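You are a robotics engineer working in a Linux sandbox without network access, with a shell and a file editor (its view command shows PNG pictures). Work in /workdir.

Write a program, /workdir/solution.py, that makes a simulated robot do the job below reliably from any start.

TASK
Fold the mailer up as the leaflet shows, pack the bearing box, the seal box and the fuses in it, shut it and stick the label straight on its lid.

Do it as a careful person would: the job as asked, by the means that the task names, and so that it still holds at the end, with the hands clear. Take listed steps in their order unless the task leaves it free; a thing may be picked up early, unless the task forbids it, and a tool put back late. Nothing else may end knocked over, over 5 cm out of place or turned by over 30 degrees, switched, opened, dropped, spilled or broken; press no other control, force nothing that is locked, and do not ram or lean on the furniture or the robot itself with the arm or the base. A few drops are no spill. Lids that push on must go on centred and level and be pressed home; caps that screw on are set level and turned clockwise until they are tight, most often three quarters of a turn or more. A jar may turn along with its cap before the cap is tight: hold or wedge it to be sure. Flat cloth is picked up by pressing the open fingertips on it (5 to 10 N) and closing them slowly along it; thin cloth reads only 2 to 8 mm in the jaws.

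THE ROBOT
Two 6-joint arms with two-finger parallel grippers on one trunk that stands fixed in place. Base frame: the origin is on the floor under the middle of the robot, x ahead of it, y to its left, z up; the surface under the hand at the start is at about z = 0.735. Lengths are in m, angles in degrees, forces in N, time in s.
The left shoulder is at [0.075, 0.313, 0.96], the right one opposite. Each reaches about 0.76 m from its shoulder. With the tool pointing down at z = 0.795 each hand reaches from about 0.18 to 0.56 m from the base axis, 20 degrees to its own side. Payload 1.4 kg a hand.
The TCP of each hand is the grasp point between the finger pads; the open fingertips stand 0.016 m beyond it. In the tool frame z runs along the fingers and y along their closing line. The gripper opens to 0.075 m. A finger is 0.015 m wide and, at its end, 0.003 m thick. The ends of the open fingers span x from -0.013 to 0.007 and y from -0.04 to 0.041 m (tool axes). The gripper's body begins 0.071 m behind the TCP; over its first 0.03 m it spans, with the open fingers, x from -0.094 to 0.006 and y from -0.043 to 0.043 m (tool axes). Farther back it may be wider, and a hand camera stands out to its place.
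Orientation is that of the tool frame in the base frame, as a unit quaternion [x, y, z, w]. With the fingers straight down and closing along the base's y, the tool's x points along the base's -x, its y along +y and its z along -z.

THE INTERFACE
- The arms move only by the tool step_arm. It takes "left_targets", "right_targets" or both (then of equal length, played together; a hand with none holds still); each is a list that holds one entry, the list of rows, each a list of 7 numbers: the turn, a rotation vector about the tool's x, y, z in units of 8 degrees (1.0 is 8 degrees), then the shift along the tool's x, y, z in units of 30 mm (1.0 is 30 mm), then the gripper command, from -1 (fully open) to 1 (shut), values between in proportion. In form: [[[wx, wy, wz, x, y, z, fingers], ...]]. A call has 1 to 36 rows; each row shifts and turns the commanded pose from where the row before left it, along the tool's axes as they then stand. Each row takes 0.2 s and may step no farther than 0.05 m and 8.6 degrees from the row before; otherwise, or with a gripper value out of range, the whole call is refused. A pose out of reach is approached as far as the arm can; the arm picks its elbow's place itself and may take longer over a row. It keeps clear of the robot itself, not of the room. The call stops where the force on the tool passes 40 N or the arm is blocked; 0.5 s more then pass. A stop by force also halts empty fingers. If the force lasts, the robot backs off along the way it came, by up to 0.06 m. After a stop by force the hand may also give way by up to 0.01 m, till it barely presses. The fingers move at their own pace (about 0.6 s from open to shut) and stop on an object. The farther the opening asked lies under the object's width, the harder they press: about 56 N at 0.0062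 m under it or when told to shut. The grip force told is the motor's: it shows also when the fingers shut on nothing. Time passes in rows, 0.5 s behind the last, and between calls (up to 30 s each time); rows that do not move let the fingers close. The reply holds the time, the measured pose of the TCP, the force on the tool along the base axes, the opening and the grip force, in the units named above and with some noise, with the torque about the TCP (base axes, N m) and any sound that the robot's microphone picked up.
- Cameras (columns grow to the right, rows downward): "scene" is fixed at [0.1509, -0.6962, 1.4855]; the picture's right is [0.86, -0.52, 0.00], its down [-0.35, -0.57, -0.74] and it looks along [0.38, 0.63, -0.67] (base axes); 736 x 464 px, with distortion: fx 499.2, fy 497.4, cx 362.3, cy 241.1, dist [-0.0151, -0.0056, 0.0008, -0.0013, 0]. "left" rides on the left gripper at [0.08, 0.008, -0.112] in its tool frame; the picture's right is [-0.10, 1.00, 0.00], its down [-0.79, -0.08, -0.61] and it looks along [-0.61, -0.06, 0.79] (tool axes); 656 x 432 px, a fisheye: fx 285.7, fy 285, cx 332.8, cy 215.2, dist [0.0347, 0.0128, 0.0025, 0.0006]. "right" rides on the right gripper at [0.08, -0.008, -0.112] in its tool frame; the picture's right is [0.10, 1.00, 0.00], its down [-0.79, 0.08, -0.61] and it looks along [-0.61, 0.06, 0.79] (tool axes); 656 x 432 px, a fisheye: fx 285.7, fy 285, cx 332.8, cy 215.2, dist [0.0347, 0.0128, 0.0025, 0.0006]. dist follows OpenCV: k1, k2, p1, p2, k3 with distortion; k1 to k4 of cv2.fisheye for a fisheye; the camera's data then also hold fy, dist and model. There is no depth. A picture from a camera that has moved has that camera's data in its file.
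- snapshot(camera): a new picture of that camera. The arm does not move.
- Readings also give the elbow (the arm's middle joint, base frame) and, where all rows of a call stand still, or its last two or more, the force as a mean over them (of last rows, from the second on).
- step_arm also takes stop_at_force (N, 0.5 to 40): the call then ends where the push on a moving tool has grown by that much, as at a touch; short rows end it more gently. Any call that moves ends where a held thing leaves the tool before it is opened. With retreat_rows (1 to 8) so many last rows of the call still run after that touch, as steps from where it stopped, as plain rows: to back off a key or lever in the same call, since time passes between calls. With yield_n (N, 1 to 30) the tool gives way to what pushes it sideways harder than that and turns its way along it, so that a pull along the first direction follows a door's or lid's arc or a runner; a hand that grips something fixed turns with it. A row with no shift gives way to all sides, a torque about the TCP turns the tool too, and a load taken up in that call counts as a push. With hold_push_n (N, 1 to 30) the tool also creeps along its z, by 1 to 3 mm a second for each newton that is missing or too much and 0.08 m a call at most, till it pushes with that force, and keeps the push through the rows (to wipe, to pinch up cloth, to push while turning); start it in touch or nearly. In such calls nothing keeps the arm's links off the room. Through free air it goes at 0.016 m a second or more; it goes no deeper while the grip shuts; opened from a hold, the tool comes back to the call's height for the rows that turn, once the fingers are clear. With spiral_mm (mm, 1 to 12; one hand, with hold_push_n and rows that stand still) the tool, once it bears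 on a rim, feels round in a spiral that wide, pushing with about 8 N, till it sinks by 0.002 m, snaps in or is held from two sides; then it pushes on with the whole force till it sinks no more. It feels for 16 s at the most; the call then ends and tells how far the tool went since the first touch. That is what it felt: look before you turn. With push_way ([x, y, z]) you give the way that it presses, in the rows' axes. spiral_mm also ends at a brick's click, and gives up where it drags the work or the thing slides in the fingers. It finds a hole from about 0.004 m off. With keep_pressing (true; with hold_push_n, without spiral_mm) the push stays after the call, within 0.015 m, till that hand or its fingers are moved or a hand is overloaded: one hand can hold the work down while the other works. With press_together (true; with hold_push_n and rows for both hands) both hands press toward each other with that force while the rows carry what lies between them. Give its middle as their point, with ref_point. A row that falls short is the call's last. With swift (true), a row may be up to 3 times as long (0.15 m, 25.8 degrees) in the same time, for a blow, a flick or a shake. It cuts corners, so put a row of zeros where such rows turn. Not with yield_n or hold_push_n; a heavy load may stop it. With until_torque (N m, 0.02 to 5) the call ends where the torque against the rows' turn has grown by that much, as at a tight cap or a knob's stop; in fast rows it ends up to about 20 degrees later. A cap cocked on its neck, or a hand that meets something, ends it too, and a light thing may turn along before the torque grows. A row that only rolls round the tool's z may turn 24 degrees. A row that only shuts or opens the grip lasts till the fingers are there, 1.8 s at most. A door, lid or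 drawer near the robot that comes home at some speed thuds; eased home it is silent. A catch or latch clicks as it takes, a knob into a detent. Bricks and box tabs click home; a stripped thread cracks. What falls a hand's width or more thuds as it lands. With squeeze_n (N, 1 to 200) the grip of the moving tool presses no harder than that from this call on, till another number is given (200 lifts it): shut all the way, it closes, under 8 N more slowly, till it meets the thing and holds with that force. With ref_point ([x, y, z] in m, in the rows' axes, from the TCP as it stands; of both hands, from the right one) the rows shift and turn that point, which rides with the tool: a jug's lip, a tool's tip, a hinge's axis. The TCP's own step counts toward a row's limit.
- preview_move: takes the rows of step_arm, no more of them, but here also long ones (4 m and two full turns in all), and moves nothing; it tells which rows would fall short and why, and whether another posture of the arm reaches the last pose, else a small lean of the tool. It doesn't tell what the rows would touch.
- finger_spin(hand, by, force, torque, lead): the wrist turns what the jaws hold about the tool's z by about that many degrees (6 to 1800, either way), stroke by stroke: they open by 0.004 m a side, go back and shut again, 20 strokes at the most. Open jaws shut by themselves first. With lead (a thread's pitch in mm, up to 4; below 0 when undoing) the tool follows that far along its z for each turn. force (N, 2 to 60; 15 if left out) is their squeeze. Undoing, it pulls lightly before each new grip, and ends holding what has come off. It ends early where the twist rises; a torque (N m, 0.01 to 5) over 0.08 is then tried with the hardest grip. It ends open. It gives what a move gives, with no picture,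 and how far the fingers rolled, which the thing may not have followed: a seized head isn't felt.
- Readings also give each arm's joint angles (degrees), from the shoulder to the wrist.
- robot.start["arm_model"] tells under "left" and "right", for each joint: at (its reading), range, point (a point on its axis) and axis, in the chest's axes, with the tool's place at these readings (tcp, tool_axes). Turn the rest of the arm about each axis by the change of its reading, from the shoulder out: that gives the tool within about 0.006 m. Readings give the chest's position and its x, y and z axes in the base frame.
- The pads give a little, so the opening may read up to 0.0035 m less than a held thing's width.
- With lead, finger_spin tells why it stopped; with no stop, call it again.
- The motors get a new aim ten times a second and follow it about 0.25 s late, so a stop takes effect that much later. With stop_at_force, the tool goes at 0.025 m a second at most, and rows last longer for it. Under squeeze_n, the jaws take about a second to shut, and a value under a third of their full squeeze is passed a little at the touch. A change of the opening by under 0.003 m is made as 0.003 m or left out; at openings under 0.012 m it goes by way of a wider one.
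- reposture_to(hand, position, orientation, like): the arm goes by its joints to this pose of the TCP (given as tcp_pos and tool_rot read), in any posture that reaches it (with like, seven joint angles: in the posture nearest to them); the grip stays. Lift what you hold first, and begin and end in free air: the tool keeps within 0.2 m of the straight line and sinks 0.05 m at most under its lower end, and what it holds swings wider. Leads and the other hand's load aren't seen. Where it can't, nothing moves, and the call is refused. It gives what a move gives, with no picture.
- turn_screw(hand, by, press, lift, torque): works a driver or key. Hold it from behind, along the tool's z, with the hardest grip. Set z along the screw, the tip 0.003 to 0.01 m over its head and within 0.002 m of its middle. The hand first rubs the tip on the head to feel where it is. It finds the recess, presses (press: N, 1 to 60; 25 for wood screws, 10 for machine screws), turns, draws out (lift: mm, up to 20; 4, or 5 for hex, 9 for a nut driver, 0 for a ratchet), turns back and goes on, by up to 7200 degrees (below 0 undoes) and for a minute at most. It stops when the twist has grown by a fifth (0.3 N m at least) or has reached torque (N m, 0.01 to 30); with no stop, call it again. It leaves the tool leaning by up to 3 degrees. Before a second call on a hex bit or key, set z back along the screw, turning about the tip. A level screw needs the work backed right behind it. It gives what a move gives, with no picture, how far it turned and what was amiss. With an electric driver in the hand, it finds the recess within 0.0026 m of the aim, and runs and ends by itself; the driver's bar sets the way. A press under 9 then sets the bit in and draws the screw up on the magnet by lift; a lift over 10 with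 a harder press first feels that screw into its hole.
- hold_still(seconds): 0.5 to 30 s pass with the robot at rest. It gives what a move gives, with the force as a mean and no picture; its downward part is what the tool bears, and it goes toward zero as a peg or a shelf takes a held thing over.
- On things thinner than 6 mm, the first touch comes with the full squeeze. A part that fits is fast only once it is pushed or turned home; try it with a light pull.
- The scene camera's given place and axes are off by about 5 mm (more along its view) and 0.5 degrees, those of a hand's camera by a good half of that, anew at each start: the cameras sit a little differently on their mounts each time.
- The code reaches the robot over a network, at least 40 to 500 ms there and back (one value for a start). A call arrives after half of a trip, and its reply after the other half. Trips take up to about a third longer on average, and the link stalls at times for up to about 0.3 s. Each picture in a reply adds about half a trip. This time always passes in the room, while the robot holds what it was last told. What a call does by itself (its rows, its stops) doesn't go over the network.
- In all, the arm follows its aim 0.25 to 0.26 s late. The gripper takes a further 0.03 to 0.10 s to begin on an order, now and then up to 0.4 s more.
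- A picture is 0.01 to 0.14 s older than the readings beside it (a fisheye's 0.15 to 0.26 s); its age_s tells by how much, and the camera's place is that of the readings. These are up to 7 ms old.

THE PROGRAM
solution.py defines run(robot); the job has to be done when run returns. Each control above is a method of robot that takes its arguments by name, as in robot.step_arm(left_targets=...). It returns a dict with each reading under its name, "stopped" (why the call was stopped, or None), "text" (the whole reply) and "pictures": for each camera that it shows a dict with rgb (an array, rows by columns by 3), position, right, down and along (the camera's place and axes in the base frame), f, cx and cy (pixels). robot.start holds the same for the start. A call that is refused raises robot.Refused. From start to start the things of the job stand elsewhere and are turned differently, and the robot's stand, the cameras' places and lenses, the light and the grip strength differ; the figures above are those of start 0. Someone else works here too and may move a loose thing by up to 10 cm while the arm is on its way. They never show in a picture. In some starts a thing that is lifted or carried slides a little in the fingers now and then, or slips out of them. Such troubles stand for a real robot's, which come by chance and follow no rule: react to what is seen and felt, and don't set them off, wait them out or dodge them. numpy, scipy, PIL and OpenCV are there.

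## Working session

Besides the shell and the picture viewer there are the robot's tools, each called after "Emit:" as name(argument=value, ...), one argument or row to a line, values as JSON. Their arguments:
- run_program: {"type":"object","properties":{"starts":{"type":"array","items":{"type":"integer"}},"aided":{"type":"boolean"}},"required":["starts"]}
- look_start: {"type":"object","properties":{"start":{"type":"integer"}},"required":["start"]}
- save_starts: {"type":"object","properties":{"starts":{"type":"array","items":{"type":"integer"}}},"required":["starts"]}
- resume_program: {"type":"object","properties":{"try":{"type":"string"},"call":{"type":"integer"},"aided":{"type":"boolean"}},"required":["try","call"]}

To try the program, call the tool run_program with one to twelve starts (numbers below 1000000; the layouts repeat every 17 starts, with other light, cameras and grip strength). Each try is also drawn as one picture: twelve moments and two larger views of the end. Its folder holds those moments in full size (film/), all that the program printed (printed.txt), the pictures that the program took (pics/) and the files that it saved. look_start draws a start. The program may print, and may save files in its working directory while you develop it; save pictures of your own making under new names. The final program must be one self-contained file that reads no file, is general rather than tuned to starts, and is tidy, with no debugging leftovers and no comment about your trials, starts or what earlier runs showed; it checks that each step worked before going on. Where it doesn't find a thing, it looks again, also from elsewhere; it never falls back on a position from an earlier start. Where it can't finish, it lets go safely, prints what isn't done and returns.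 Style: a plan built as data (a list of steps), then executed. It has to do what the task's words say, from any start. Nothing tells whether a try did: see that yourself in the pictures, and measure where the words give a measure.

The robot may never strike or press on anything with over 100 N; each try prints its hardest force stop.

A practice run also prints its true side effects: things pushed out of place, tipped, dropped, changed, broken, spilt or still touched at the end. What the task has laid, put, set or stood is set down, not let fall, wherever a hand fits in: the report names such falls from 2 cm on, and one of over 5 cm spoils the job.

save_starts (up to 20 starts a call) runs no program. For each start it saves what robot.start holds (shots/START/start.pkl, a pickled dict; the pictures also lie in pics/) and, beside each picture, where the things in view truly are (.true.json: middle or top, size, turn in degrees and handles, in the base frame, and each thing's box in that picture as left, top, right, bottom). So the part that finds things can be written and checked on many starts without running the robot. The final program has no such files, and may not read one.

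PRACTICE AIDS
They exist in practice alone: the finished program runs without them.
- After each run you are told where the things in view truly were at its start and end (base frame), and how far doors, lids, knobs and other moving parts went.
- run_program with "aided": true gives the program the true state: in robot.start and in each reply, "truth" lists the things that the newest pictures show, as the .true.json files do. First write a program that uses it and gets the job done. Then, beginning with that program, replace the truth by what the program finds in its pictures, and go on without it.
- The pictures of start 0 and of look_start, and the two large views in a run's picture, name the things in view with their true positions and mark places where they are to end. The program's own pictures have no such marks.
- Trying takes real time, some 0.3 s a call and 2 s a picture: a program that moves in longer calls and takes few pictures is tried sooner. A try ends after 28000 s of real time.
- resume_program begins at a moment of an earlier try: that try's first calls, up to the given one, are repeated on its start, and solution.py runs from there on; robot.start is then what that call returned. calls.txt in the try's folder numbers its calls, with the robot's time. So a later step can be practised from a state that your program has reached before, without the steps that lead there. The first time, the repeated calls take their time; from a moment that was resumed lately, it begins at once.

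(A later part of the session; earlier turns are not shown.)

```bash
cd /workdir && cat src/i_card.py | head -520
```

```text
# ---------------------------------------------------------------- handling card

def side_wall(side):
    """The folds of a side wall that is rolled over its ears and locked."""
    return {f"{side} {name}": angle for name, angle in
            (("front ear", 90), ("back ear", 90), ("outer wall", 90), ("wall top", 81), ("inner wall", 99))}


OPEN_BOX = Mailer(np.eye(4)).folded({"front wall": 90, "back wall": 90, **side_wall("left"), **side_wall("right")})


class Grip(namedtuple("Grip", "hand panel pose")):
    """Where a hand holds a panel."""

    def on(self, mailer):
        return Aim(mailer.panels[self.panel] @ self.pose, 0)


def grip_on(hand, panel, point, **lean):
    """The grip that has this place, mirrored to the hand's side, and this lean in the open box."""
    return Grip(hand, panel, inverse(OPEN_BOX.panels[panel]) @ pose(tool(hand, **lean), np.multiply(point, [1, SIDE[hand], 1])))


class Hinge:
    """Places round a crease, told by the angle of its panel, the radius and the distance behind the panel."""

    def __init__(self, bench, crease, along):
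        point, self.axis = crease_line(crease)
        self.bench, self.crease, self.point = bench, crease, point + along * np.abs(self.axis)
        self.outward = np.array([*PANELS[crease].outward, 0.0])

    def frame(self, angle):
        """Its x runs outward along the panel and its z the way that the panel folds."""
        R = rot(self.axis * np.radians(angle)) @ axes(UP, self.outward)
        return self.bench.mailer.panels[PANELS[self.crease].parent] @ pose(R, self.point)

    def aim(self, R, angle, radius, behind, opening=0, push=0, inward=0, pad=0):
        frame = self.frame(angle)
        return aim_in(frame, frame[:3, :3].T @ self.bench.mailer.frame[:3, :3] @ R, [radius, 0, -behind],
                      opening, [-inward, 0, push], pad)


def arc(begin, end, step=5.8):
    return np.linspace(begin, end, 2 + int(abs(end - begin) / step))[1:]


def tip_drop(R):
    """How far the lowest corner of a fingertip lies under its middle."""
    return max(-6 * R[2, 0], 9 * R[2, 0])


def hold_down(bench, hand, point, force, **lean):
    R = tool(hand, **lean)
    spot = bench.aim(R, point + tip_drop(R) * UP)
    bench.go(hand, spot.moved(20 * UP))
    bench.lead(hand, spot, spot.moved(-2 * UP), spot.moved(-3 * UP), spot.pushing(-force * UP), pace=4)


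def lift_off(bench, hand, by=40):
    aim = bench.hands.aims[hand].pushing(NO_FORCE)
    bench.lead(hand, aim, aim.moved(by * UP), pace=10)


def braced(bench, hand, way, pace=4, share=0.5):
    """Leads one hand while the other, which holds the mailer down, leans against its push."""
    holder = bench.hands.aims[OTHER[hand]]
    bench.hands.move(pace, **{hand: way, OTHER[hand]: [holder.pushing([*-share * aim.force[:2], holder.force[2]]) for aim in way]})


def close_on_card(bench, hand, *way):
    bench.lead(hand, *way, *[way[-1].opened(0)] * 3, squeeze=200)
    if not 1.2 < bench.hands.opening(hand) < 12:
        raise Trouble(f"the {hand} hand has missed the card")


def take_hold(bench, grip, opening=40, folds=None):
    """Grips a panel; the folds named are those that the jaws will straighten."""
    arrive(bench, grip.hand, grip.on(bench.mailer.folded(folds or {})).opened(opening).drawn_back(40).moved(12 * UP))
    bench.expect(folds or {})
    close_on_card(bench, grip.hand, grip.on(bench.mailer).opened(opening))


def bear_down(bench, hand, force):
    bench.lead(hand, bench.hands.aims[hand].pushing(-force * UP))


def let_go(bench, hand, opening=26):
    aim = bench.hands.aims[hand].pushing(NO_FORCE)
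    bench.lead(hand, aim, *[aim.opened(opening)] * 2, aim.opened(opening).drawn_back(35).moved(15 * UP))


def hold_front_wall(bench, hand, force):
    take_hold(bench, grip_on(hand, "front wall", [-56.5, 51, 39], yaw=90, out=45), 30)
    bear_down(bench, hand, force)


# ---------------------------------------------------------------- placing the mailer

PLACES = [pose(rot_z(turn), [x, y, TABLE])
          for x in range(300, 481, 10) for y in range(-245, 116, 15) for turn in (-45, -30, -20, -10, 0, 10, 20, 30, 45)]
PRESS_SPOTS = [(panel.replace("side", side), (u, sign * v, CARD / 2)) for side, sign in SIDE.items() for panel, u, v in (
    ("base", 0, 60), ("side outer wall", 0, 125), ("side inner wall", 0, 185), ("back wall", 85, 70),
    ("side back ear", 85, 115), ("front wall", -85, 70), ("side front ear", -85, 115), ("lid", 170, 60))]


class Rehearsal(Bench):
    """Stands in for the bench and its hands, and only notes where an action leads the hands round the mailer."""

    def __init__(self, bench, action):
        self.mailer, self.label_lean, self.hands = bench.mailer, bench.label_lean, self
        self.aims, self.noted = {}, {hand: [] for hand in HANDS}
        action(self)

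    def move(self, pace=None, squeeze=None, **ways):
        for hand, way in ways.items():
            self.aims[hand] = way[-1]
            self.noted[hand] += [aim._replace(pose=inverse(self.mailer.frame) @ aim.pose) for aim in way]

    def go(self, hand, aim):
        self.lead(hand, aim)

    def state(self, hand):
        return self.aims[hand]

    def opening(self, hand):
        return CARD

    def wait(self, seconds):
        pass

    def glance(self, *cameras):
        pass

    def swept_balls(self):
        balls = np.vstack([hand_balls(aim.pose, aim.opening) for aims in self.noted.values() for aim in aims])
        return balls[np.unique(balls // 12, axis=0, return_index=True)[1]]

    def key_aims(self):
        """A few aims of each hand that lie far apart."""
        return [(hand, aims[i]) for hand, aims in self.noted.items() if aims
                for i in spread_out([carry(aim.pose, [[0, 0, 0], [-44, 0, -250], CAMERA_PLACE]).ravel() for aim in aims], 10)]


def better_place(bench, action, wanted):
    """A place for the mailer where the hands have more room and reach for this action, or None if it stands well."""
    rehearsal, obstacles = Rehearsal(bench, action), Obstacles(bench.solids(*PANELS, "table"))
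    keys, hands = rehearsal.key_aims(), rehearsal.swept_balls()
    rims = np.vstack([carry(T, prism_edges(tuple(corners), CARD)[0][::7])
                      for T, corners, _ in bench.mailer.placed(np.eye(4)).solids().values()])
    balls = np.vstack([np.column_stack([rims, np.zeros(len(rims))]), hands])
    on_the_table = np.vstack([[-60, 0, 0], hands[hands[:, 2] < 12, :3]])

    def remoteness(frame):
        return np.linalg.norm([1.5 * (frame[0, 3] - wanted[0]), frame[1, 3] - wanted[1], 4 * heading(frame)])

    def cost(frame, bound=np.inf):
        gaps = obstacles.gaps(np.column_stack([carry(frame, balls[:, :3]), balls[:, 3]]))
        brink, leeway = carry(frame, on_the_table)[:, 0].min() - bench.table_edge, np.inf

        def total():
            lack = (18 - np.array([*gaps, brink, 1.8 * leeway])).clip(0)
            return remoteness(frame) + 0.8 * lack @ lack

        for i, (hand, aim) in enumerate(keys):
            if total() >= bound:
                keys.insert(0, keys.pop(max(i - 1, 0)))
                break
            arm, (q, miss) = bench.hands.arms[hand], bench.posture(hand, frame @ aim.pose)
            gaps, leeway = np.minimum(gaps, obstacles.gaps(arm_balls(arm, q, aim.opening))), min(leeway, arm.leeway(q) - miss)
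        return total()

    best, bound = None, cost(bench.mailer.frame) - 40
    for frame in sorted(PLACES, key=remoteness):
        if remoteness(frame) < bound and (value := cost(frame, bound)) < bound:
            best, bound = frame, value
    return best


def slide_mailer(bench, goal):
    """Presses on the blank or the shut lid with both hands and slides it to a place, or part of the way round to it."""
    begin, obstacles = bench.mailer.frame, Obstacles(bench.solids(*PANELS, "table"))
    goal = pose(between(begin, goal, 45 / max(apart(begin, goal)[1], 45))[:3, :3], goal[:3, 3])

    def at(hand, spot, share, press=0, pull=0):
        R = tool(hand, out=22, back=5)
        here, ahead = (carry(between(bench.mailer.frame, goal, t), spot) for t in (share, share + 0.1))
        return Aim(pose(R, here + tip_drop(R) * UP), 0, pull * (ahead - here) / (np.linalg.norm(ahead - here) + 0.3) - press * UP)

    def rating(hand, spot, share):
        aim, handy = at(hand, spot, share), [375, between(begin, goal, share)[1, 3] + SIDE[hand] * 135, TABLE]
        return min(bench.ease(hand, aim, obstacles), aim.point[0] - bench.table_edge - 10, 20) - 0.1 * np.linalg.norm(aim.point - handy)

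    panels, shut = bench.mailer.placed(np.eye(4)).panels, bench.mailer.folds["lid"] > 60
    spots = [(panel, carry(panels[panel], spot) + CARD / 2 * UP) for panel, spot in PRESS_SPOTS]
    flat = [spot for panel, spot in spots if (panel == "lid" if shut else spot[2] < 8)]
    ways = {hand: partial(at, hand, max(flat, key=lambda spot: min(rating(hand, spot, 0), rating(hand, spot, 1)))) for hand in HANDS}
    for hand, way in ways.items():
        arrive(bench, hand, way(0).moved(25 * UP))
    bench.hands.move(5, **{hand: [way(0), way(0).moved(-2 * UP), way(0, 6), *[way(share, 6, 2.4) for share in np.linspace(0, 1, 7)],
                                  way(1, 6), way(1), way(1).moved(30 * UP)] for hand, way in ways.items()})
    bench.mailer = bench.mailer.placed(goal)


def pull_mailer(bench, goal):
    """Takes the mailer by its front wall and slides it to a place."""
    grips = [grip_on(hand, "front wall", [-56.5, 40, 39], yaw=90, out=35) for hand in HANDS]
    obstacles = Obstacles(bench.solids(*PANELS))
    grip = max(grips, key=lambda grip: min(bench.ease(grip.hand, grip.on(bench.mailer.placed(frame)), obstacles)
                                           for frame in (bench.mailer.frame, goal)))
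    take_hold(bench, grip, 30)
    frames = [between(bench.mailer.frame, goal, share) for share in (0.25, 0.5, 0.75, 1, 1)]
    bench.lead(grip.hand, *[grip.on(bench.mailer.placed(frame)) for frame in frames], pace=8)
    bench.mailer = bench.mailer.placed(goal)
    let_go(bench, grip.hand)


def make_room(bench, action, wanted):
    for _ in range(5):
        goal = better_place(bench, action, wanted)
        if goal is None:
            return
        (pull_mailer if bench.mailer.folds["front wall"] > 60 > bench.mailer.folds["lid"] else slide_mailer)(bench, goal)
        inspect(bench)


# ---------------------------------------------------------------- folding

def pinch_up(bench, hand, crease, along, width, lean, press, squeeze):
    """Lifts a panel off the table: one fingertip stands in its crease, the other clamps its edge, and the hand tips over."""
    hinge, upright = Hinge(bench, crease, along), tool(hand, **lean)
    pad, wide = -np.sign(upright[:, 1] @ hinge.outward), min(width + 15, 72)
    span = width * cosd(bench.mailer.folds[crease])

    def at(angle, gap, opening, force, inward=2, up=0, share=1):
        R, slant = rot(hinge.axis * np.radians(angle - 3.5)) @ upright, min(angle / 3, 18)
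        aim = bench.aim(R, hinge.point - inward * hinge.outward + (CARD / 2 + tip_drop(R) + up) * UP, gap,
                        force * (hinge.outward * sind(slant) - UP * cosd(slant)), pad)
        return aim._replace(opening=opening, pad=share * pad * gap / opening)

    def clamped(angle, share):
        return at(angle, span + 2, span - 11, share * press)

    arrive(bench, hand, at(0, wide, wide, 0, 8, 35))
    bench.lead(hand, *[at(0, wide, wide, 0, 8, up) for up in (6, 3, 0, -3)], at(0, wide, wide, 10, 8, share=0.5), pace=6)
    bench.lead(hand, *[at(0, span + 8, span - 5, 10, 8, share=0.5)] * 3, pace=10, squeeze=4)
    bench.lead(hand, at(0, span + 8, span - 5, press, 8, share=0.7), pace=10)
    bench.lead(hand, *[at(0, span + 2, span - 11, press, share=0.7)] * 2, pace=10, squeeze=squeeze)
    bench.lead(hand, *[clamped(angle, np.interp(angle, [25, 60], [1, 0.6])) for angle in [*arc(0, 44), 44, 44]], pace=7)
    bench.lead(hand, clamped(33, 0.6), clamped(22, 0.3), *[at(22, span + 8, span + 8, 0, 3)] * 2, at(13, 70, 70, 0, 6, 45), pace=6)
    bench.expect({crease: 18})


def sweep_front_wall(bench):
    """Puts a pad behind the lifted edge and folds the wall far over, since it springs back."""
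    hand, hinge, width, depth = "right", Hinge(bench, "front wall", -45), 58.2, 8

    def at(angle, push, radius=width):
        R = tool(hand, 90, np.interp(angle, [30, 90], [15, 30]), np.interp(angle, [40, 100], [12, 0]))
        pad = np.sign(R[:, 1] @ hinge.outward)
        slope = np.degrees(np.arctan2(pad * R[:, 1] @ hinge.outward, -pad * R[2, 1]))
        inward = (push + 1.5) * np.tan(np.radians(max(0, slope - angle - 30))) if push else 0
        aim = hinge.aim(R, angle, radius, CARD / 2, 40, push, inward, pad)
        return aim.moved(tip_drop(R) * UP - depth * hinge.frame(max(angle, slope))[:3, 0])

    hold_down(bench, "left", [12, 40, CARD], 20, out=25, back=-5)
    arrive(bench, hand, at(20, 0, width + depth).moved(25 * UP))
    angle, push = bench.mailer.folds["front wall"] + 3, 5
    bench.lead(hand, at(angle, 0, width + depth), at(angle, 0, width + 1))
    for goal in (35, 60, 90, 120, 140, 155, 155):
        if goal >= angle:
            braced(bench, hand, [at(a, push) for a in (angle, *arc(angle, goal, 5))])
            angle, push = goal, np.clip(bench.hands.state(hand).force @ hinge.frame(goal)[:3, 2], 1, 14)
    bench.hands.wait(3)
    braced(bench, hand, [at(140, 0.7 * push), at(120, 0.4 * push), at(100, 0), at(80, 0), at(80, 0).moved(30 * UP)], 8)
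    bench.expect({"front wall": 78, "left front ear": -12, "right front ear": -12})
    lift_off(bench, "left")


def push_ear_round(bench, hand, back):
    """Pushes a back ear over with the shut fingers."""
    ear = hand + " back ear"
    hinge, begin, top, rest = Hinge(bench, ear, 83), bench.mailer.folds[ear], 156, 82

    def at(angle, share, radius=38):
        R = tool(hand, out=np.interp(angle, [30, 130], [35, 15]), back=back)
        aim = hinge.aim(R, angle, radius, CARD, push=1.7 * np.clip(share, 0, 1))
        return aim.moved(max(0, TABLE + CARD + tip_drop(R) - aim.pose[2, 3]) * UP)

    arrive(bench, hand, at(begin - 15, 0, 64).drawn_back(25))
    bench.lead(hand, at(begin - 15, 0, 64), at(begin - 15, 0), *[at(a, (a - begin) / 25) for a in (begin, *arc(begin, top, 11), top)])
    bench.lead(hand, *[at(a, (a - rest) / (top - rest)) for a in arc(top, rest - 22, 14)], at(rest - 22, 0).drawn_back(40), pace=7)
    bench.expect({ear: rest})


def fold_right_back_ear(bench):
    hold_down(bench, "left", [15, 70, CARD], 12, out=25)
    push_ear_round(bench, "right", 0)
    lift_off(bench, "left")


def raise_back_wall(bench, top, lean, moment=0, press=3, ear=90):
    """Raises the back wall by its right ear and holds it. Gives the way by which to lower it again."""
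    grip, begin = grip_on("right", "right back ear", [34, 89.85, 30], back=lean + 90 - top), bench.mailer.folds["back wall"]

    def at(angle, share, press=0):
        folds = {"back wall": angle, "right back ear": np.interp(angle, [0.6 * top, top], [90, ear])}
        aim = grip.on(bench.mailer.folded(folds))
        u, _, z = carry(inverse(bench.mailer.frame), aim.point) - crease_line("back wall")[0]
        return aim.pushing(bench.mailer.frame[:3, :3] @ [-z, 0, u] * share * moment / (u * u + z * z) - press * UP)

    take_hold(bench, grip, folds={"right back ear": 90})
    bench.lead("right", *[at(a, np.clip((a - begin) / 5, 0, 1), 2) for a in arc(begin, top, 3.9)], at(top, 1, press), pace=4)
    bench.expect({"back wall": top, "right back ear": ear})
    return [at(top, 1), at(0.75 * top - 2, 0.5), at(0.5 * top - 5, 0)]


def lower_back_wall(bench, way):
    bench.lead("right", *way)
    bench.expect({"back wall": 0.45 * bench.mailer.folds["back wall"], "right back ear": 84})
    let_go(bench, "right")


def fold_left_back_ear(bench):
    hold_down(bench, "left", [5, 65, CARD], 16, out=25, back=10)
    way = raise_back_wall(bench, 58, 52, moment=115, press=4)
    lift_off(bench, "left")
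    push_ear_round(bench, "left", 30)
    lower_back_wall(bench, way)


def crease_back_wall(bench):
    lower_back_wall(bench, raise_back_wall(bench, 88, 54))


def front_ear_grip(hand):
    return grip_on(hand, hand + " front ear", [-26.5, 89.85, 31.5])


def fold_front_ear(bench, hand):
    """The wrist cannot turn square to the straight ear, so the ear is bent a little as the jaws close."""
    grip, least, top = front_ear_grip(hand), 32, 157

    def at(angle, wall=89):
        place, turn = (grip.on(bench.mailer.folded({grip.panel: a, "front wall": wall})).pose for a in (angle, max(angle, least)))
        return Aim(pose(turn[:3, :3], place[:3, 3]), 0)

    hold_down(bench, OTHER[hand], [-8, -SIDE[hand] * 120, CARD], 13, out=25, back=15)
    begin, wall = bench.mailer.folds[grip.panel], max(bench.mailer.folds["front wall"], 83)
    arrive(bench, hand, at(begin, wall).opened(50).drawn_back(45))
    close_on_card(bench, hand, at(begin, wall).opened(50), at(max(begin, least)).opened(30))
    bench.lead(hand, *map(at, arc(max(begin, least), top)), pace=7)
    bench.lead(hand, *map(at, arc(top, 88)), pace=7)
    bench.expect({grip.panel: 81, "front wall": 86})
    let_go(bench, hand, 20)
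    lift_off(bench, OTHER[hand])


def crease_side(bench, hand):
    """Tips the mailer onto its side panel, which bends the outer crease and no other."""
    grip = front_ear_grip(hand)
    take_hold(bench, grip, folds={grip.panel: 90, "front wall": 89})
    edge, held = bench.mailer.frame @ shift(0, SIDE[hand] * 93.3, 0), bench.hands.aims[hand].pose

    def tipped(angle):
        turn = shift(0, 0, min(angle / 5, 2)) @ pose(rot_x(-SIDE[hand] * angle))
        return Aim(edge @ turn @ inverse(edge) @ held, 0, -UP * min(angle / 20, 1))

    bench.lead(hand, *map(tipped, arc(0, 42, 4.9)))
    bench.lead(hand, *map(tipped, arc(42, 0, 4.9)))
    bench.expect({hand + " outer wall": 16, grip.panel: 81, "front wall": 85})
    let_go(bench, hand, 20)


def roll_side(bench, hand):
    """Lifts the side panel, rolls it over the ears and squeezes it home between the jaws."""
    def at(v, z, out, opening=0, outward=0, up=0, pad=-1):
        side = SIDE[hand]
        return bench.aim(tool(hand, out=out, back=27), [-15, side * v, z], opening, [0, side * outward, up], side * pad)

    arrive(bench, hand, at(228, 45, 35))
    bench.lead(hand, at(228, 30, 35), at(222, 10, 35))
    braced(bench, hand, [at(204, 10, 35), at(192, 45, 35, 0, -0.5, 1), at(165, 80, 30, 0, -1, 1), at(128, 102, 20, 0, -1.5, 0.5)], 6)
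    braced(bench, hand, [at(90, 108, 12, 20, -2, 0), at(70, 104, 10, 40, -2.5, -2), at(52, 88, 10, 60, -1, -2), at(42, 62, 10, 70, 0, -3)])
    braced(bench, hand, [at(48, 40, 10, 70, 1.5, -2.5), at(62, 26, 8, 60, 2, -1.5), at(74, 20, 5, 40, 2.5, -1)])
    braced(bench, hand, [at(90, 20, 2, 0, 0, -3, 0)] * 5)
    bench.expect(side_wall(hand))
    bench.lead(hand, *[at(90, 20, 2, 40, pad=0)] * 3, at(90, 20, 2, 40, pad=0).drawn_back(30).moved(50 * UP), pace=10)
    let_go(bench, OTHER[hand])


def roll_left_side(bench):
    raise_back_wall(bench, 91, 56, press=12, ear=78)
    roll_side(bench, "left")


def roll_right_side(bench):
    take_hold(bench, grip_on("left", "base", [5, 90, 34], back=42))
    bear_down(bench, "left", 10)
    roll_side(bench, "right")


def bend_wing(bench, hand):
    grip, top, rest = grip_on(hand, hand + " lid wing", [56.5, 113, 130], yaw=90, out=45), 105, 56
    take_hold(bench, grip, 50)
    for begin, end in ((bench.mailer.folds[grip.panel], top), (top, rest)):
        bench.lead(hand, *[grip.on(bench.mailer.folded({grip.panel: angle})) for angle in arc(begin, end)], pace=7)
    bench.expect({grip.panel: rest})
    let_go(bench, hand, 20)


def fold_wing(bench, hand):
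    """A wing stays square only once it has been squeezed flat onto the lid."""
    wing, R = hand + " lid wing", tool(hand, 90, 55, -3)
    hinge = Hinge(bench, wing, 178)

    def at(angle, push=0, opening=58, radius=36):
        return hinge.aim(R, angle, radius, CARD, opening, push, pad=-np.sign(R[0, 1]))

    hold_front_wall(bench, OTHER[hand], 12)
    if bench.mailer.folds[wing] < 45:
        bend_wing(bench, hand)
    begin = bench.mailer.folds[wing]
    bench.go(hand, at(begin - 24).drawn_back(25))
    bench.lead(hand, at(begin - 24), *[at(a, 3.4 * min(1, (a - begin) / 40)) for a in np.linspace(begin, 135, 9)])
    bench.lead(hand, at(150, 2, 32), *[at(172, 0, 0)] * 3, squeeze=25)
    bench.lead(hand, at(150, 1, 32), at(125, 1, 50), at(100), at(70, 0, 66, 44), at(70, 0, 66, 44).drawn_back(30))
    bench.expect({wing: 95})
    let_go(bench, OTHER[hand])


def fold_tuck_flap(bench):
    """The other hand tips the box back meanwhile, which spares the folding hand part of the turn."""
    grip, top, rest, tilt = grip_on("right", "tuck flap", [56.5, 40, 197], yaw=90, out=50), 104, 56, 24
    hold_front_wall(bench, "left", 4)
    take_hold(bench, grip, 50)
    mailer, held = bench.mailer.folded({"back wall": 90, "lid": 0}), bench.hands.aims["left"].pose

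    def play(rows, pace):
        frames = [mailer.frame @ shift(58, 0, 0) @ pose(rot_y(tipped)) @ shift(-58, 0, 0) for _, tipped, _ in rows]
        bench.hands.move(
            pace,
            right=[grip.on(mailer.placed(frame).folded({"tuck flap": angle})).pushing(frame[:3, :3] @ [1.8, 0, -3] * share)
                   for frame, (angle, _, share) in zip(frames, rows)],
            left=[Aim(frame @ inverse(mailer.frame) @ held, 0, -1.8 * share * frame[:3, 0]) for frame, (_, _, share) in zip(frames, rows)])

    play([(a, np.interp(a, [40, top - 10], [0, tilt]), min(a / 10, 1)) for a in arc(mailer.folds["tuck flap"], top)], 5)
    play([(rest + share * (top - rest), share * tilt, share) for share in arc(1, 0, 0.15)], 6)
    bench.expect({"tuck flap": 52})
    let_go(bench, "right")
    let_go(bench, "left")


# Lid and flap angles, lean and opening of the hand, pushes on flap and lid, and where the fingertip bears on the flap.
SHUTTING = ((6, 85, 22, 56, 2.8, 0, 42), (6, 105, 22, 48, 4.4, 0, 38), (14, 112, 22, 37, 5.5, 2, 37),
            (30, 114, 28, 36, 6, 3.5, 37), (46, 114, 40, 36, 6, 3.8, 35), (58, 114, 48, 36, 6.5, 3.8, 34),
            (66, 112, 48, 36, 6.5, 3.8, 31), (69, 108, 48, 36, 6.5, 3.8, 30))


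def tuck_lid_in(bench):
    """With one pad on the lid and the other on the flap, leads the flap in behind the front wall."""
    hand, extra = "right", np.zeros(3)

    def panels(lid, flap):
        mailer = OPEN_BOX.placed(shift(3, 0, 0)).folded({"back wall": 91, "lid": lid, "tuck flap": flap})
        return mailer.panels["lid"], mailer.panels["tuck flap"]

    def at(lid, flap, back, opening, on_flap, on_lid, radius, off=CARD / 2):
        (lid, flap), R = panels(lid, flap), tool(hand, 90, 10, back)
        return bench.aim(R, carry(flap, [224.2 + radius, 25, -off]), opening, on_flap * flap[:3, 2] + on_lid * lid[:3, 2], 1)

    hold_down(bench, "left", [64, 45, 0], 14, out=54)
    begin = bench.mailer.folds["lid"], bench.mailer.folds["tuck flap"], 22, 60, 0, 0, 44
    bench.go(hand, at(*begin, off=24))
    bench.lead(hand, at(*begin))
    for row in SHUTTING:
        aim, R = at(*row), (bench.mailer.frame @ panels(*row[:2])[0])[:3, :3]
        braced(bench, hand, [aim.pushing(aim.force + R @ extra)], share=0.3)
        extra += 0.8 * (R.T @ (bench.hands.state(hand).force - aim.force) - extra) * [0.5, 0, 1]
        bench.expect({"lid": row[0], "tuck flap": row[1]})
    lid = panels(76, 90)[0]
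    braced(bench, hand, [bench.aim(tool(hand, 90, 10, 36), carry(lid, [202, 25, -CARD / 2]), 38, 6 * lid[:3, 2], -1)], share=0)
    now = bench.hands.state(hand).pushing(NO_FORCE)
    bench.lead(hand, now.opened(40).moved(3 * UP), now.opened(50).moved([-5, 0, 60]))
    bench.expect({"lid": 74, "tuck flap": 100})
    lift_off(bench, "left", 0)


def press_lid(bench):
    R = tool("right", back=8)
    arrive(bench, "right", bench.aim(R, [-38, 0, 120], 50))
    bench.lead("right", bench.aim(R, [-40, 0, 90], 50, -2 * UP), *[bench.aim(R, [-40, 0, 61], 50, -5 * UP)] * 4, pace=4)
    bench.lead("right", bench.aim(R, [-40, 0, 62], 50), bench.aim(R, [-40, 0, 110], 50), pace=8)
    bench.expect({"lid": 91, "tuck flap": 89})
```

```bash
cd /workdir && cat src/a_geom.py src/b_arm.py src/c_mailer.py src/e_motion.py src/f_bench.py
```

```text
import re
from collections import namedtuple
from contextlib import suppress
from dataclasses import dataclass, field, replace
from functools import cached_property, lru_cache, partial
from itertools import product

import cv2
import numpy as np
from scipy.ndimage import gaussian_filter1d
from scipy.optimize import least_squares
from scipy.spatial.distance import cdist
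from scipy.spatial.transform import Rotation

HANDS = ("left", "right")
SIDE = {"left": 1, "right": -1}
OTHER = {"left": "right", "right": "left"}


# ---------------------------------------------------------------- geometry

def unit(v):
    v = np.asarray(v, float)
    return v / np.linalg.norm(v, axis=-1, keepdims=True)


def rot(vector):
    return cv2.Rodrigues(np.asarray(vector, float))[0]


def rotvec(R):
    return Rotation.from_matrix(R).as_rotvec() if R[0, 0] + R[1, 1] + R[2, 2] < 0 else _small_rotvec(R)


def _small_rotvec(R):
    v = 0.5 * np.array([R[2, 1] - R[1, 2], R[0, 2] - R[2, 0], R[1, 0] - R[0, 1]])
    s = np.sqrt(v @ v)
    return v if s < 1e-9 else v * np.arctan2(s, 0.5 * (R[0, 0] + R[1, 1] + R[2, 2] - 1)) / s


def rot_x(degrees):
    return rot([np.radians(degrees), 0, 0])


def rot_y(degrees):
    return rot([0, np.radians(degrees), 0])


def rot_z(degrees):
    return rot([0, 0, np.radians(degrees)])


def sind(degrees):
    return np.sin(np.radians(degrees))


def cosd(degrees):
    return np.cos(np.radians(degrees))


def pose(R=np.eye(3), p=(0, 0, 0)):
    T = np.eye(4)
    T[:3, :3], T[:3, 3] = R, p
    return T


def shift(x, y, z):
    return pose(p=(x, y, z))


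def nudge(six):
    """A pose from a rotation vector and a shift."""
    return pose(rot(six[:3]), six[3:])


def six_of(T):
    return np.concatenate([rotvec(T[:3, :3]), T[:3, 3]])


def inverse(T):
    return pose(T[:3, :3].T, -T[:3, :3].T @ T[:3, 3])


def heading(T):
    return np.degrees(np.arctan2(T[1, 0], T[0, 0]))


def carry(T, points):
    return np.asarray(points, float) @ T[:3, :3].T + T[:3, 3]


def between(A, B, t):
    return pose(A[:3, :3] @ rot(t * rotvec(A[:3, :3].T @ B[:3, :3])), A[:3, 3] + t * (B[:3, 3] - A[:3, 3]))


def apart(A, B):
    """Distance and angle in degrees between two poses."""
    return np.linalg.norm(A[:3, 3] - B[:3, 3]), np.degrees(np.linalg.norm(rotvec(A[:3, :3].T @ B[:3, :3])))


def axes(z, x):
    """The orientation with this z axis and its x axis nearest to the given one."""
    z = unit(z)
    x = unit(x - z * np.dot(x, z))
    return np.column_stack([x, np.cross(z, x), z])


def spread_out(points, count):
    """The indices of the first point and of others that lie as far apart as can be."""
    distances, chosen = cdist(points, points), [0]
    while len(chosen) < count and distances[chosen].min(0).max() > 0:
        chosen.append(distances[chosen].min(0).argmax())
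    return chosen


UP = np.array([0, 0, 1.0])
DOWN = np.diag([-1.0, 1.0, -1.0])


# ---------------------------------------------------------------- the arms

JOINTS = [0, 1, 3, 4, 5, 6]
TIP = shift(0, 0, 16)
FULL_OPENING = 75.0
NO_BALLS = np.zeros((0, 4))
LINK_MASSES = np.array([1.4, 1.0, 0.47, 0.4, 0.75])
JOINT_FLEX = np.radians([0, 0.04, 0.0, 0.29, 0.26, 0])
JOINT_PLAY = np.radians([0, 0, 0, 0.09, 0.07, 0])
JOINT_BACKLASH = np.radians([0.13, 0.02, 0, 0.01, 0.02, 0.02])
JOINT_LAG = np.radians([0.14, 0.35, 0.2, 0.32, 0.27, 0.22])
JOINT_STIFFNESS = 1000 * np.array([80, 80, 80, 10.5, 10, 10])
LOAD_FLEX = np.radians([0.035, 0.035, 0.035, 0.28, 0.28, 0.28]) / 1000
STRAIGHT_ELBOW = np.radians(18)
READY_POSTURE = np.radians([25, 35, 80, 55, 90, 0])
# The errors of an arm: joint offsets, then turn and shift of its camera, then of its base.
ERROR_MEAN = np.r_[np.zeros(12), np.radians([0, -0.9, 0]), 0, 0, 0]
ERROR_SPREAD = np.r_[np.radians([0.6, 0.5, 0.5, 4, 3, 4]), [0.005] * 3, [2.2] * 3,
                     np.radians([0.3, 0.4, 0.1]), 14, 8, 6]


def cross(a, b):
    return a[..., [1, 2, 0]] * b[..., [2, 0, 1]] - a[..., [2, 0, 1]] * b[..., [1, 2, 0]]


class Arm:
    """Kinematics of one arm, as its motors read it and as it truly stands."""

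    def __init__(self, start, name):
        model = start["arm_model"][name]
        chest = pose(np.array(start["chest axes"]).T, 1000 * np.array(start["chest position"]))
        self.name = name
        self.at = np.radians(model["at"])[JOINTS]
        self.limits = np.radians(model["range"])[JOINTS]
        self.limits[2, 0] = max(self.limits[2, 0], STRAIGHT_ELBOW)
        self.points = carry(chest, 1000 * np.array(model["point"])[JOINTS])
        self.axes = unit(np.array(model["axis"])[JOINTS] @ chest[:3, :3].T)
        tool = chest @ pose(np.array(model["tool_axes"]).T, 1000 * np.array(model["tcp"]))
        self.tool = pose(Rotation.from_matrix(tool[:3, :3]).as_matrix(), tool[:3, 3]) @ TIP
        self.errors = ERROR_MEAN.copy()
        self.load = NO_BALLS

    def chain(self, q):
        """The fingertip pose, the joint axes and points on them at these joint angles."""
        R, t = np.eye(3), np.zeros(3)
        joint_axes, points = np.empty((6, 3)), np.empty((6, 3))
        for i in range(6):
            joint_axes[i], points[i] = R @ self.axes[i], R @ self.points[i] + t
            R = R @ rot(self.axes[i] * (q[i] - self.at[i]))
            t = points[i] - R @ self.points[i]
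        return pose(R, t) @ self.tool, joint_axes, points

    def sag(self, q):
        T, joint_axes, p = self.chain(q)
        centres = np.array([(p[1] + p[2]) / 2, (p[2] + p[3]) / 2, (p[3] + p[4]) / 2, p[5], carry(T, [-44, 0, -101])])
        moments = np.array([LINK_MASSES[max(j - 1, 0):] @ (centres[max(j - 1, 0):] - p[j]) for j in range(6)])
        torque = 0.00981 * (joint_axes[:, 1] * moments[:, 0] - joint_axes[:, 0] * moments[:, 1])
        return JOINT_FLEX * torque + JOINT_PLAY * np.tanh(torque / 0.05)

    def base(self, errors):
        foot = pose(p=self.points[0])
        return foot @ nudge(errors[12:]) @ inverse(foot)

    def true_pose(self, q):
        return self.base(self.errors) @ self.chain(q + self.errors[:6] + self.sag(q))[0]

    def leeway(self, q):
        """Degrees left to the nearest joint stop."""
        return np.degrees(np.minimum(q - self.limits[:, 0], self.limits[:, 1] - q).min())

    def _solve(self, T, q, low, high, rounds):
        for _ in range(rounds):
            F, joint_axes, points = self.chain(q)
            miss = np.concatenate([T[:3, 3] - F[:3, 3], 200 * rotvec(T[:3, :3] @ F[:3, :3].T)])
            if miss @ miss < 1e-4:
                break
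            J = np.hstack([cross(joint_axes, F[:3, 3] - points), 200 * joint_axes]).T
            step = np.linalg.solve(J.T @ J + 30 * np.eye(6), J.T @ miss)
            q = np.clip(q + step * min(1, 0.4 / np.abs(step).max()), low, high)
        return q, np.sqrt(miss @ miss)

    def read_angles(self, T, q):
        """The joint angles at which the motors read this fingertip pose."""
        return self._solve(T, q, -np.pi, np.pi, 8)[0]

    def angles_for(self, T, q, margin=2.5, rounds=25):
        """Joint readings near q that truly put the fingertips at T, and by how much they miss."""
        goal = inverse(self.base(self.errors)) @ T
        low, high = self.limits[:, 0] + np.radians(margin), self.limits[:, 1] - np.radians(margin)
        for _ in range(2):
            extra = self.errors[:6] + self.sag(q)
            q, miss = self._solve(goal, q + extra, low + extra, high + extra, rounds)
            q = q - extra
        return q, miss


# ---------------------------------------------------------------- the mailer
# Its frame lies on the table under the middle of the base: u runs to the lid, v to the left.

CARD = 3.0
Panel = namedtuple("Panel", "parent hinge outward corners")


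def both_sides(half):
    return half + [(u, -v) for u, v in reversed(half)]


def cut_blank():
    panels = {
        "base": Panel(None, (0, 0), (1, 0), both_sides([(56.5, 93.3), (-56.5, 93.3)])),
        "front wall": Panel("base", (-56.5, 0), (-1, 0), both_sides([(-56.5, 89.85), (-114.7, 89.85)])),
        "back wall": Panel("base", (56.5, 0), (1, 0), both_sides([(114.4, 89.85), (56.5, 89.85)])),
        "lid": Panel("back wall", (114.4, 0), (1, 0), both_sides([(224.2, 82.1), (114.4, 82.1)])),
        "tuck flap": Panel("lid", (224.2, 0), (1, 0), both_sides(
            [(277.5, 56), (274.5, 67), (266.5, 74.7), (255.5, 77.6), (224.2, 77.6)])),
    }
    ear = [(113, 89.85), (111.5, 116.7), (98.2, 142.6), (64, 142.6), (60, 139), (60, 89.85)]
    wing = [(218.4, 82.1), (203.2, 131.6), (164.5, 131.6), (141.3, 117.2), (129.2, 106.3), (121.1, 95.3), (117, 82.1)]
    for side, sign in SIDE.items():
        for name, parent, corners in (
                ("front ear", "front wall", [(-u, v) for u, v in reversed(ear)]),
                ("back ear", "back wall", ear),
                ("lid wing", "lid", wing),
                ("outer wall", "base", [(58, 93.3), (58, 151.35), (-58, 151.35), (-58, 93.3)]),
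                ("wall top", side + " outer wall", [(54.5, 151.35), (54.5, 158.1), (-54.5, 158.1), (-54.5, 151.35)]),
                ("inner wall", side + " wall top", [(54.3, 158.1), (51, 215.2), (-51, 215.2), (-54.3, 158.1)])):
            mirrored = [(u, sign * v) for u, v in corners][::sign]
            panels[f"{side} {name}"] = Panel(parent, (0, mirrored[0][1]), (0, sign), mirrored)
    return panels


PANELS = cut_blank()
CREASES = [name for name in PANELS if name != "base"]


def crease_line(name):
    """A point of a crease and the axis round which it folds up, in the flat blank."""
    panel = PANELS[name]
    return np.array([*panel.hinge, CARD / 2]), np.array([panel.outward[1], -panel.outward[0], 0.0])


def hangs_on(name, crease):
    return name is not None and (name == crease or hangs_on(PANELS[name].parent, crease))


HANGS_ON = np.array([[hangs_on(name, crease) for crease in CREASES] for name in PANELS])


@dataclass(eq=False)
class Thing:
    """Something that can slide and turn on its support. The doubts tell how well its turn and its place are known."""
    frame: np.ndarray
    doubts: np.ndarray = field(default_factory=lambda: np.array([20.0, 50, 50]), kw_only=True)

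    def placed(self, frame):
        return replace(self, frame=frame)

    def changed(self, by):
        return self.placed(self.frame @ pose(rot_z(by[0]), [by[1], by[2], 0]))

    def edge_motion(self, edges):
        turning = np.radians(cross(edges.points - self.frame[:3, 3], edges.normals) @ self.frame[:3, 2])
        return np.column_stack([turning, edges.normals @ self.frame[:3, :2]])

    def is_straight(self, points):
        return True


@dataclass(eq=False)
class Mailer(Thing):
    """Where the mailer stands and how far each crease is folded, in degrees."""
    folds: dict = field(default_factory=lambda: dict.fromkeys(CREASES, 0.0))
    doubts: np.ndarray = field(default_factory=lambda: np.r_[20.0, 50, 50, [4] * len(CREASES)], kw_only=True)
    bloom = 0.15

    def folded(self, folds):
        return replace(self, folds={**self.folds, **folds})

    def doubting(self, creases, degrees):
        return replace(self, doubts=np.r_[self.doubts[:3], np.where(np.isin(CREASES, list(creases)), degrees, self.doubts[3:])])

    @cached_property
    def panels(self):
        """For each panel, the pose that takes its points from the flat blank to the room."""
        poses = {"base": self.frame}
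        for name in CREASES:
            point, axis = crease_line(name)
            R = rot(axis * np.radians(self.folds[name]))
            poses[name] = poses[PANELS[name].parent] @ pose(R, point - R @ point)
        return poses

    def solids(self):
        return {name: Solid(T, PANELS[name].corners, CARD) for name, T in self.panels.items()}

    def changed(self, by):
        return super().changed(by).folded({name: self.folds[name] + more for name, more in zip(CREASES, by[3:])})

    def edge_motion(self, edges):
        folding = [cross(edges.points - carry(self.panels[name], point), edges.normals) @ self.panels[name][:3, :3] @ axis
                   for name, (point, axis) in zip(CREASES, map(crease_line, CREASES))]
        return np.hstack([super().edge_motion(edges), np.radians(folding).T * HANGS_ON[edges.owners]])

    def is_straight(self, points):
        """The lock tabs and the thumb notch break the edges that they lie on."""
        u, v = points[:, 0], np.abs(points[:, 1])
        return ~((v > 215) & (np.abs(np.abs(u) - 30) < 13) | (u < -114) & (v < 12))

    def paint(self, picture):
        return brown(picture)



# ---------------------------------------------------------------- moving the hands

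NO_FORCE = np.zeros(3)


class Trouble(Exception):
    """A step did not go as it should."""


class Aim(namedtuple("Aim", "pose opening force pad", defaults=(NO_FORCE, 0))):
    """Where a hand is to be and how it is to push. The pad that pushes lies on side -1 or 1 of the tool's y."""

    @property
    def point(self):
        return carry(self.pose, [0, self.pad * self.opening / 2, 0])

    def moved(self, by):
        return self._replace(pose=shift(*by) @ self.pose)

    def drawn_back(self, by):
        return self._replace(pose=self.pose @ shift(0, 0, -by))

    def opened(self, opening):
        return self._replace(opening=opening)

    def pushing(self, force):
        return self._replace(force=np.array(force, float))

    def toward(self, goal, t):
        return Aim(between(self.pose, goal.pose, t), *(a + t * (b - a) for a, b in zip(self[1:], goal[1:])))


def aim_in(frame, R, point, opening, force=NO_FORCE, pad=0):
    return Aim(frame @ pose(R, point) @ shift(0, -pad * opening / 2, 0), opening, frame[:3, :3] @ force, pad)


class Hands:
    """Moves the fingertips to true places. The joints are soft, so a push is made by aiming beyond the place."""

    def __init__(self, robot):
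        self.robot = robot
        self.reply = robot.start
        self.arms = {hand: Arm(robot.start, hand) for hand in HANDS}
        self.command, self.angles, self.led, self.aims = {}, {}, {}, {}
        self.heading = {hand: np.zeros(6) for hand in HANDS}
        for hand in HANDS:
            self.take_readings(hand)

    def read_pose(self, hand):
        R = Rotation.from_quat(self.reply[hand + "_tool_rot"]).as_matrix()
        return pose(R, 1000 * np.array(self.reply[hand + "_tcp_pos"])) @ TIP

    def read_angles(self, hand):
        return self.arms[hand].read_angles(self.read_pose(hand), np.radians(self.reply[hand + "_joint angles"])[JOINTS])

    def opening(self, hand):
        return 1000 * self.reply[hand + "_grip_width"]

    def take_readings(self, hand):
        self.command[hand], self.angles[hand] = self.read_pose(hand), self.read_angles(hand)
        opening = self.aims[hand].opening if hand in self.aims else self.opening(hand)
        self.aims[hand] = Aim(self.arms[hand].true_pose(self.angles[hand]), opening)

    def torque(self, hand):
        q = self.read_angles(hand)
        return JOINT_STIFFNESS * (self.arms[hand].read_angles(self.command[hand], q) - q - JOINT_LAG * self.heading[hand])

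    def link_angles(self, hand):
        return self.read_angles(hand) - self.give(hand, self.torque(hand))

    def state(self, hand):
        """Where the hand truly is and how it pushes."""
        q, aim, weight = self.link_angles(hand), self.aims[hand], 1 / (JOINT_STIFFNESS * JOINT_LAG)
        force = np.linalg.lstsq(self.levers(hand, q, aim) * weight[:, None], self.torque(hand) * weight, rcond=None)[0]
        return Aim(self.arms[hand].true_pose(q), self.opening(hand), force, aim.pad)

    def levers(self, hand, q, aim):
        T, joint_axes, points = self.arms[hand].chain(q)
        return cross(joint_axes, aim._replace(pose=T).point - points)

    def give(self, hand, torque):
        """How far the links stay behind their motors."""
        return LOAD_FLEX * torque + JOINT_BACKLASH * np.clip(self.heading[hand] + torque / 400, -1, 1)

    def lead(self, hand, q, aim):
        """The pose to command for this aim. A push is eased where the arm would count as blocked."""
        arm, torque = self.arms[hand], self.levers(hand, q, aim) @ aim.force
        for share in 0.96 ** np.arange(40):
            self.led[hand] = (q + JOINT_LAG * self.heading[hand] + share * torque / JOINT_STIFFNESS
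                              + self.give(hand, share * torque))
            command = arm.chain(self.led[hand])[0]
            distance, angle = apart(command, arm.chain(q)[0])
            if distance < min(24 + 4.9 * share * np.linalg.norm(aim.force), 135) and angle < 24:
                break
        return command

    def row(self, hand, q, aim):
        self.heading[hand] = np.clip(self.heading[hand] + (q - self.angles[hand]) / np.radians(0.1), -1, 1)
        command = self.lead(hand, q, aim)
        step = TIP @ inverse(self.command[hand]) @ command @ inverse(TIP)
        turn, slide = np.degrees(rotvec(step[:3, :3])), step[:3, 3]
        share = 1 / max(1, np.linalg.norm(turn) / 8.4, np.linalg.norm(slide) / 48)
        self.command[hand] = self.command[hand] @ inverse(TIP) @ nudge(share * np.r_[np.radians(turn), slide]) @ TIP
        self.angles[hand], self.aims[hand] = q, aim
        return np.r_[share * turn / 8, share * slide / 30, np.clip(1 - 2 * aim.opening / FULL_OPENING, -1, 1)].tolist()

    def play(self, tracks, **options):
        """Runs lists of (joint angles, aim), one entry for each row. It goes on where card slips off the pads."""
        total, done = max(map(len, tracks.values())), 0
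        while done < total:
            count, before = min(36, total - done), [dict(d) for d in (self.command, self.angles, self.aims)]
            rows = {hand + "_targets": [[self.row(hand, *track[min(done + i, len(track) - 1)]) for i in range(count)]]
                    for hand, track in tracks.items()}
            try:
                self.reply = self.robot.step_arm(**rows, **options)
            except self.robot.Refused as refusal:
                self.command, self.angles, self.aims = before
                raise Trouble(str(refusal)) from None
            stopped, kept = self.reply["stopped"], {hand: [(self.angles[hand], self.aims[hand])] for hand in HANDS}
            for hand in HANDS:
                if stopped or hand + " hand out of reach" in self.reply["text"]:
                    self.take_readings(hand)
            if stopped and "left the tool" in stopped and not any(len(arm.load) for arm in self.arms.values()):
                row = re.search(r"row (\d+)", stopped)
                count = int(row[1]) if row else count
                total, tracks = max(total, done + count + 3), {**kept, **tracks}
            elif stopped or "out of reach" in self.reply["text"]:
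                raise Trouble(stopped or "a place was out of reach")
            done += count

    def move(self, pace=10, squeeze=None, **ways):
        """Leads each hand straight through its aims, by about pace mm a row; two hands keep in step."""
        tracks = {hand: [(self.angles[hand], self.aims[hand])] for hand in ways}
        for leg in range(max(map(len, ways.values()))):
            ends = {hand: (tracks[hand][-1][1], way[min(leg, len(way) - 1)]) for hand, way in ways.items()}
            count = int(np.ceil(max(max(*np.divide(apart(a.pose, b.pose), (pace, min(pace, 6))), 0.5,
                                        np.linalg.norm(a.force - b.force) / 4, abs(a.opening - b.opening) / (1.5 * pace))
                                    for a, b in ends.values())))
            for hand, (begin, end) in ends.items():
                for i in range(1, count + 1):
                    aim = begin.toward(end, i / count)
                    q, miss = self.arms[hand].angles_for(aim.pose, tracks[hand][-1][0])
                    if miss > 8:
                        raise Trouble(f"the {hand} hand cannot reach its aim")
                    tracks[hand].append((q, aim))
        self.play({hand: track[1:] for hand, track in tracks.items()}, **({"squeeze_n": squeeze} if squeeze else {}))

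    def swing(self, **routes):
        """Leads each hand by its joints along a route: (list of joint angles, aim at its end)."""
        tracks = {}
        for hand, (postures, goal) in routes.items():
            arm, tracks[hand] = self.arms[hand], []
            for a, b in zip([self.angles[hand], *postures], postures):
                distance, angle = apart(arm.chain(a)[0], arm.chain(b)[0])
                count = int(np.ceil(max(distance / 36, angle / 7, np.degrees(np.abs(b - a).max()) / 7, 0.5)))
                shares = np.cumsum([0.5] + [1] * (count - 1) + [0.4, 0.1, 0])
                tracks[hand] += [(a + (b - a) * share / shares[-1], goal) for share in shares]
        self.play(tracks)

    def wait(self, seconds):
        self.reply = self.robot.hold_still(seconds=seconds)


# ---------------------------------------------------------------- the bench

TABLE = 735.0
TABLE_MIDDLE = shift(400, -50, TABLE)
ROBOT_SOLIDS = {"table": block(shift(600, 0, TABLE - 50), 1200, 3000, 50),
                "platform": block(shift(0, 0, 845), 290, 820, 55),
                "column": block(shift(-40, 0, 890), 200, 260, 900)}
# Where things may be till they are found.
UNSEEN_SOLIDS = {"low things": block(shift(600, 0, TABLE), 1200, 3000, 85),
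                 "tall things": block(shift(760, 0, TABLE), 400, 3000, 400)}


def tool(hand, yaw=0, out=0, back=0):
    """Fingers down and turned inward by yaw; the hand then leans out to its own side and back to the robot."""
    return rot_y(-back) @ rot_x(-SIDE[hand] * out) @ rot_z(-SIDE[hand] * yaw) @ DOWN


class Bench:
    """The hands and what is known of the things before them."""

    def __init__(self, robot):
        self.robot = robot
        self.hands = Hands(robot)
        self.scene_errors = np.zeros(6)
        self.chance = np.random.default_rng(0)
        self.mailer = Mailer(TABLE_MIDDLE)
        self.pieces = {}
        self.unseen = dict(UNSEEN_SOLIDS)
        self.table_edge = self.label_lean = None
        self.pictures = []

    def solids(self, *but):
        solids = {**ROBOT_SOLIDS, **self.unseen}
        for thing in (self.mailer, *self.pieces.values()):
            solids.update(thing.solids())
        return {name: solid for name, solid in solids.items() if name not in but}

    def expect(self, folds):
        self.mailer = self.mailer.folded(folds)

    def balls(self, hand):
        return arm_balls(self.hands.arms[hand], self.hands.angles[hand], self.hands.aims[hand].opening)

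    def posture(self, hand, T, margin=2.5):
        return self.hands.arms[hand].angles_for(T, READY_POSTURE * [-SIDE[hand], 1, 1, 1, 1, 1], margin)

    def ease(self, hand, aim, obstacles):
        """How freely a hand takes up an aim: the least of its gaps in mm and of the leeway of its joints in degrees."""
        arm, (q, miss) = self.hands.arms[hand], self.posture(hand, aim.pose)
        gaps = obstacles.gaps(arm_balls(arm, q, aim.opening)) + 7 * np.isin(obstacles.names, ["table", "board", "base"])
        return min(gaps.min(), arm.leeway(q) - 2) - miss

    def go(self, hand, aim):
        """Takes a hand through free air to this aim."""
        hands = self.hands
        if max(*apart(aim.pose, hands.aims[hand].pose), abs(aim.opening - hands.aims[hand].opening)) < 0.5:
            return
        end, miss = self.posture(hand, aim.pose)
        opening = max(aim.opening, hands.aims[hand].opening)
        route = miss < 8 and find_route(hands.arms[hand], hands.angles[hand], end, opening,
                                        Obstacles(self.solids()), self.balls(OTHER[hand]))
        if not route:
            raise Trouble(f"the {hand} hand finds no way to its aim")
        hands.swing(**{hand: (route, aim)})

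    def lead(self, hand, *aims, pace=5, squeeze=None):
        self.hands.move(pace, squeeze, **{hand: list(aims)})

    def glance(self, *cameras):
        """Makes sure that the mailer is still in its place."""
        mailer = self.mailer
        fit = fit_thing(take_pictures(self, *cameras), replace(mailer, doubts=np.r_[1, 3, 3, mailer.doubts[3:] / 2]), 8)
        if fit.count < 0.55 * (fit.expected - 20):
            raise Trouble("the mailer has moved")
        self.mailer = replace(fit.thing, doubts=mailer.doubts)

    def aim(self, R, point, opening=0, force=NO_FORCE, pad=0):
        return aim_in(self.mailer.frame, R, point, opening, force, pad)
```

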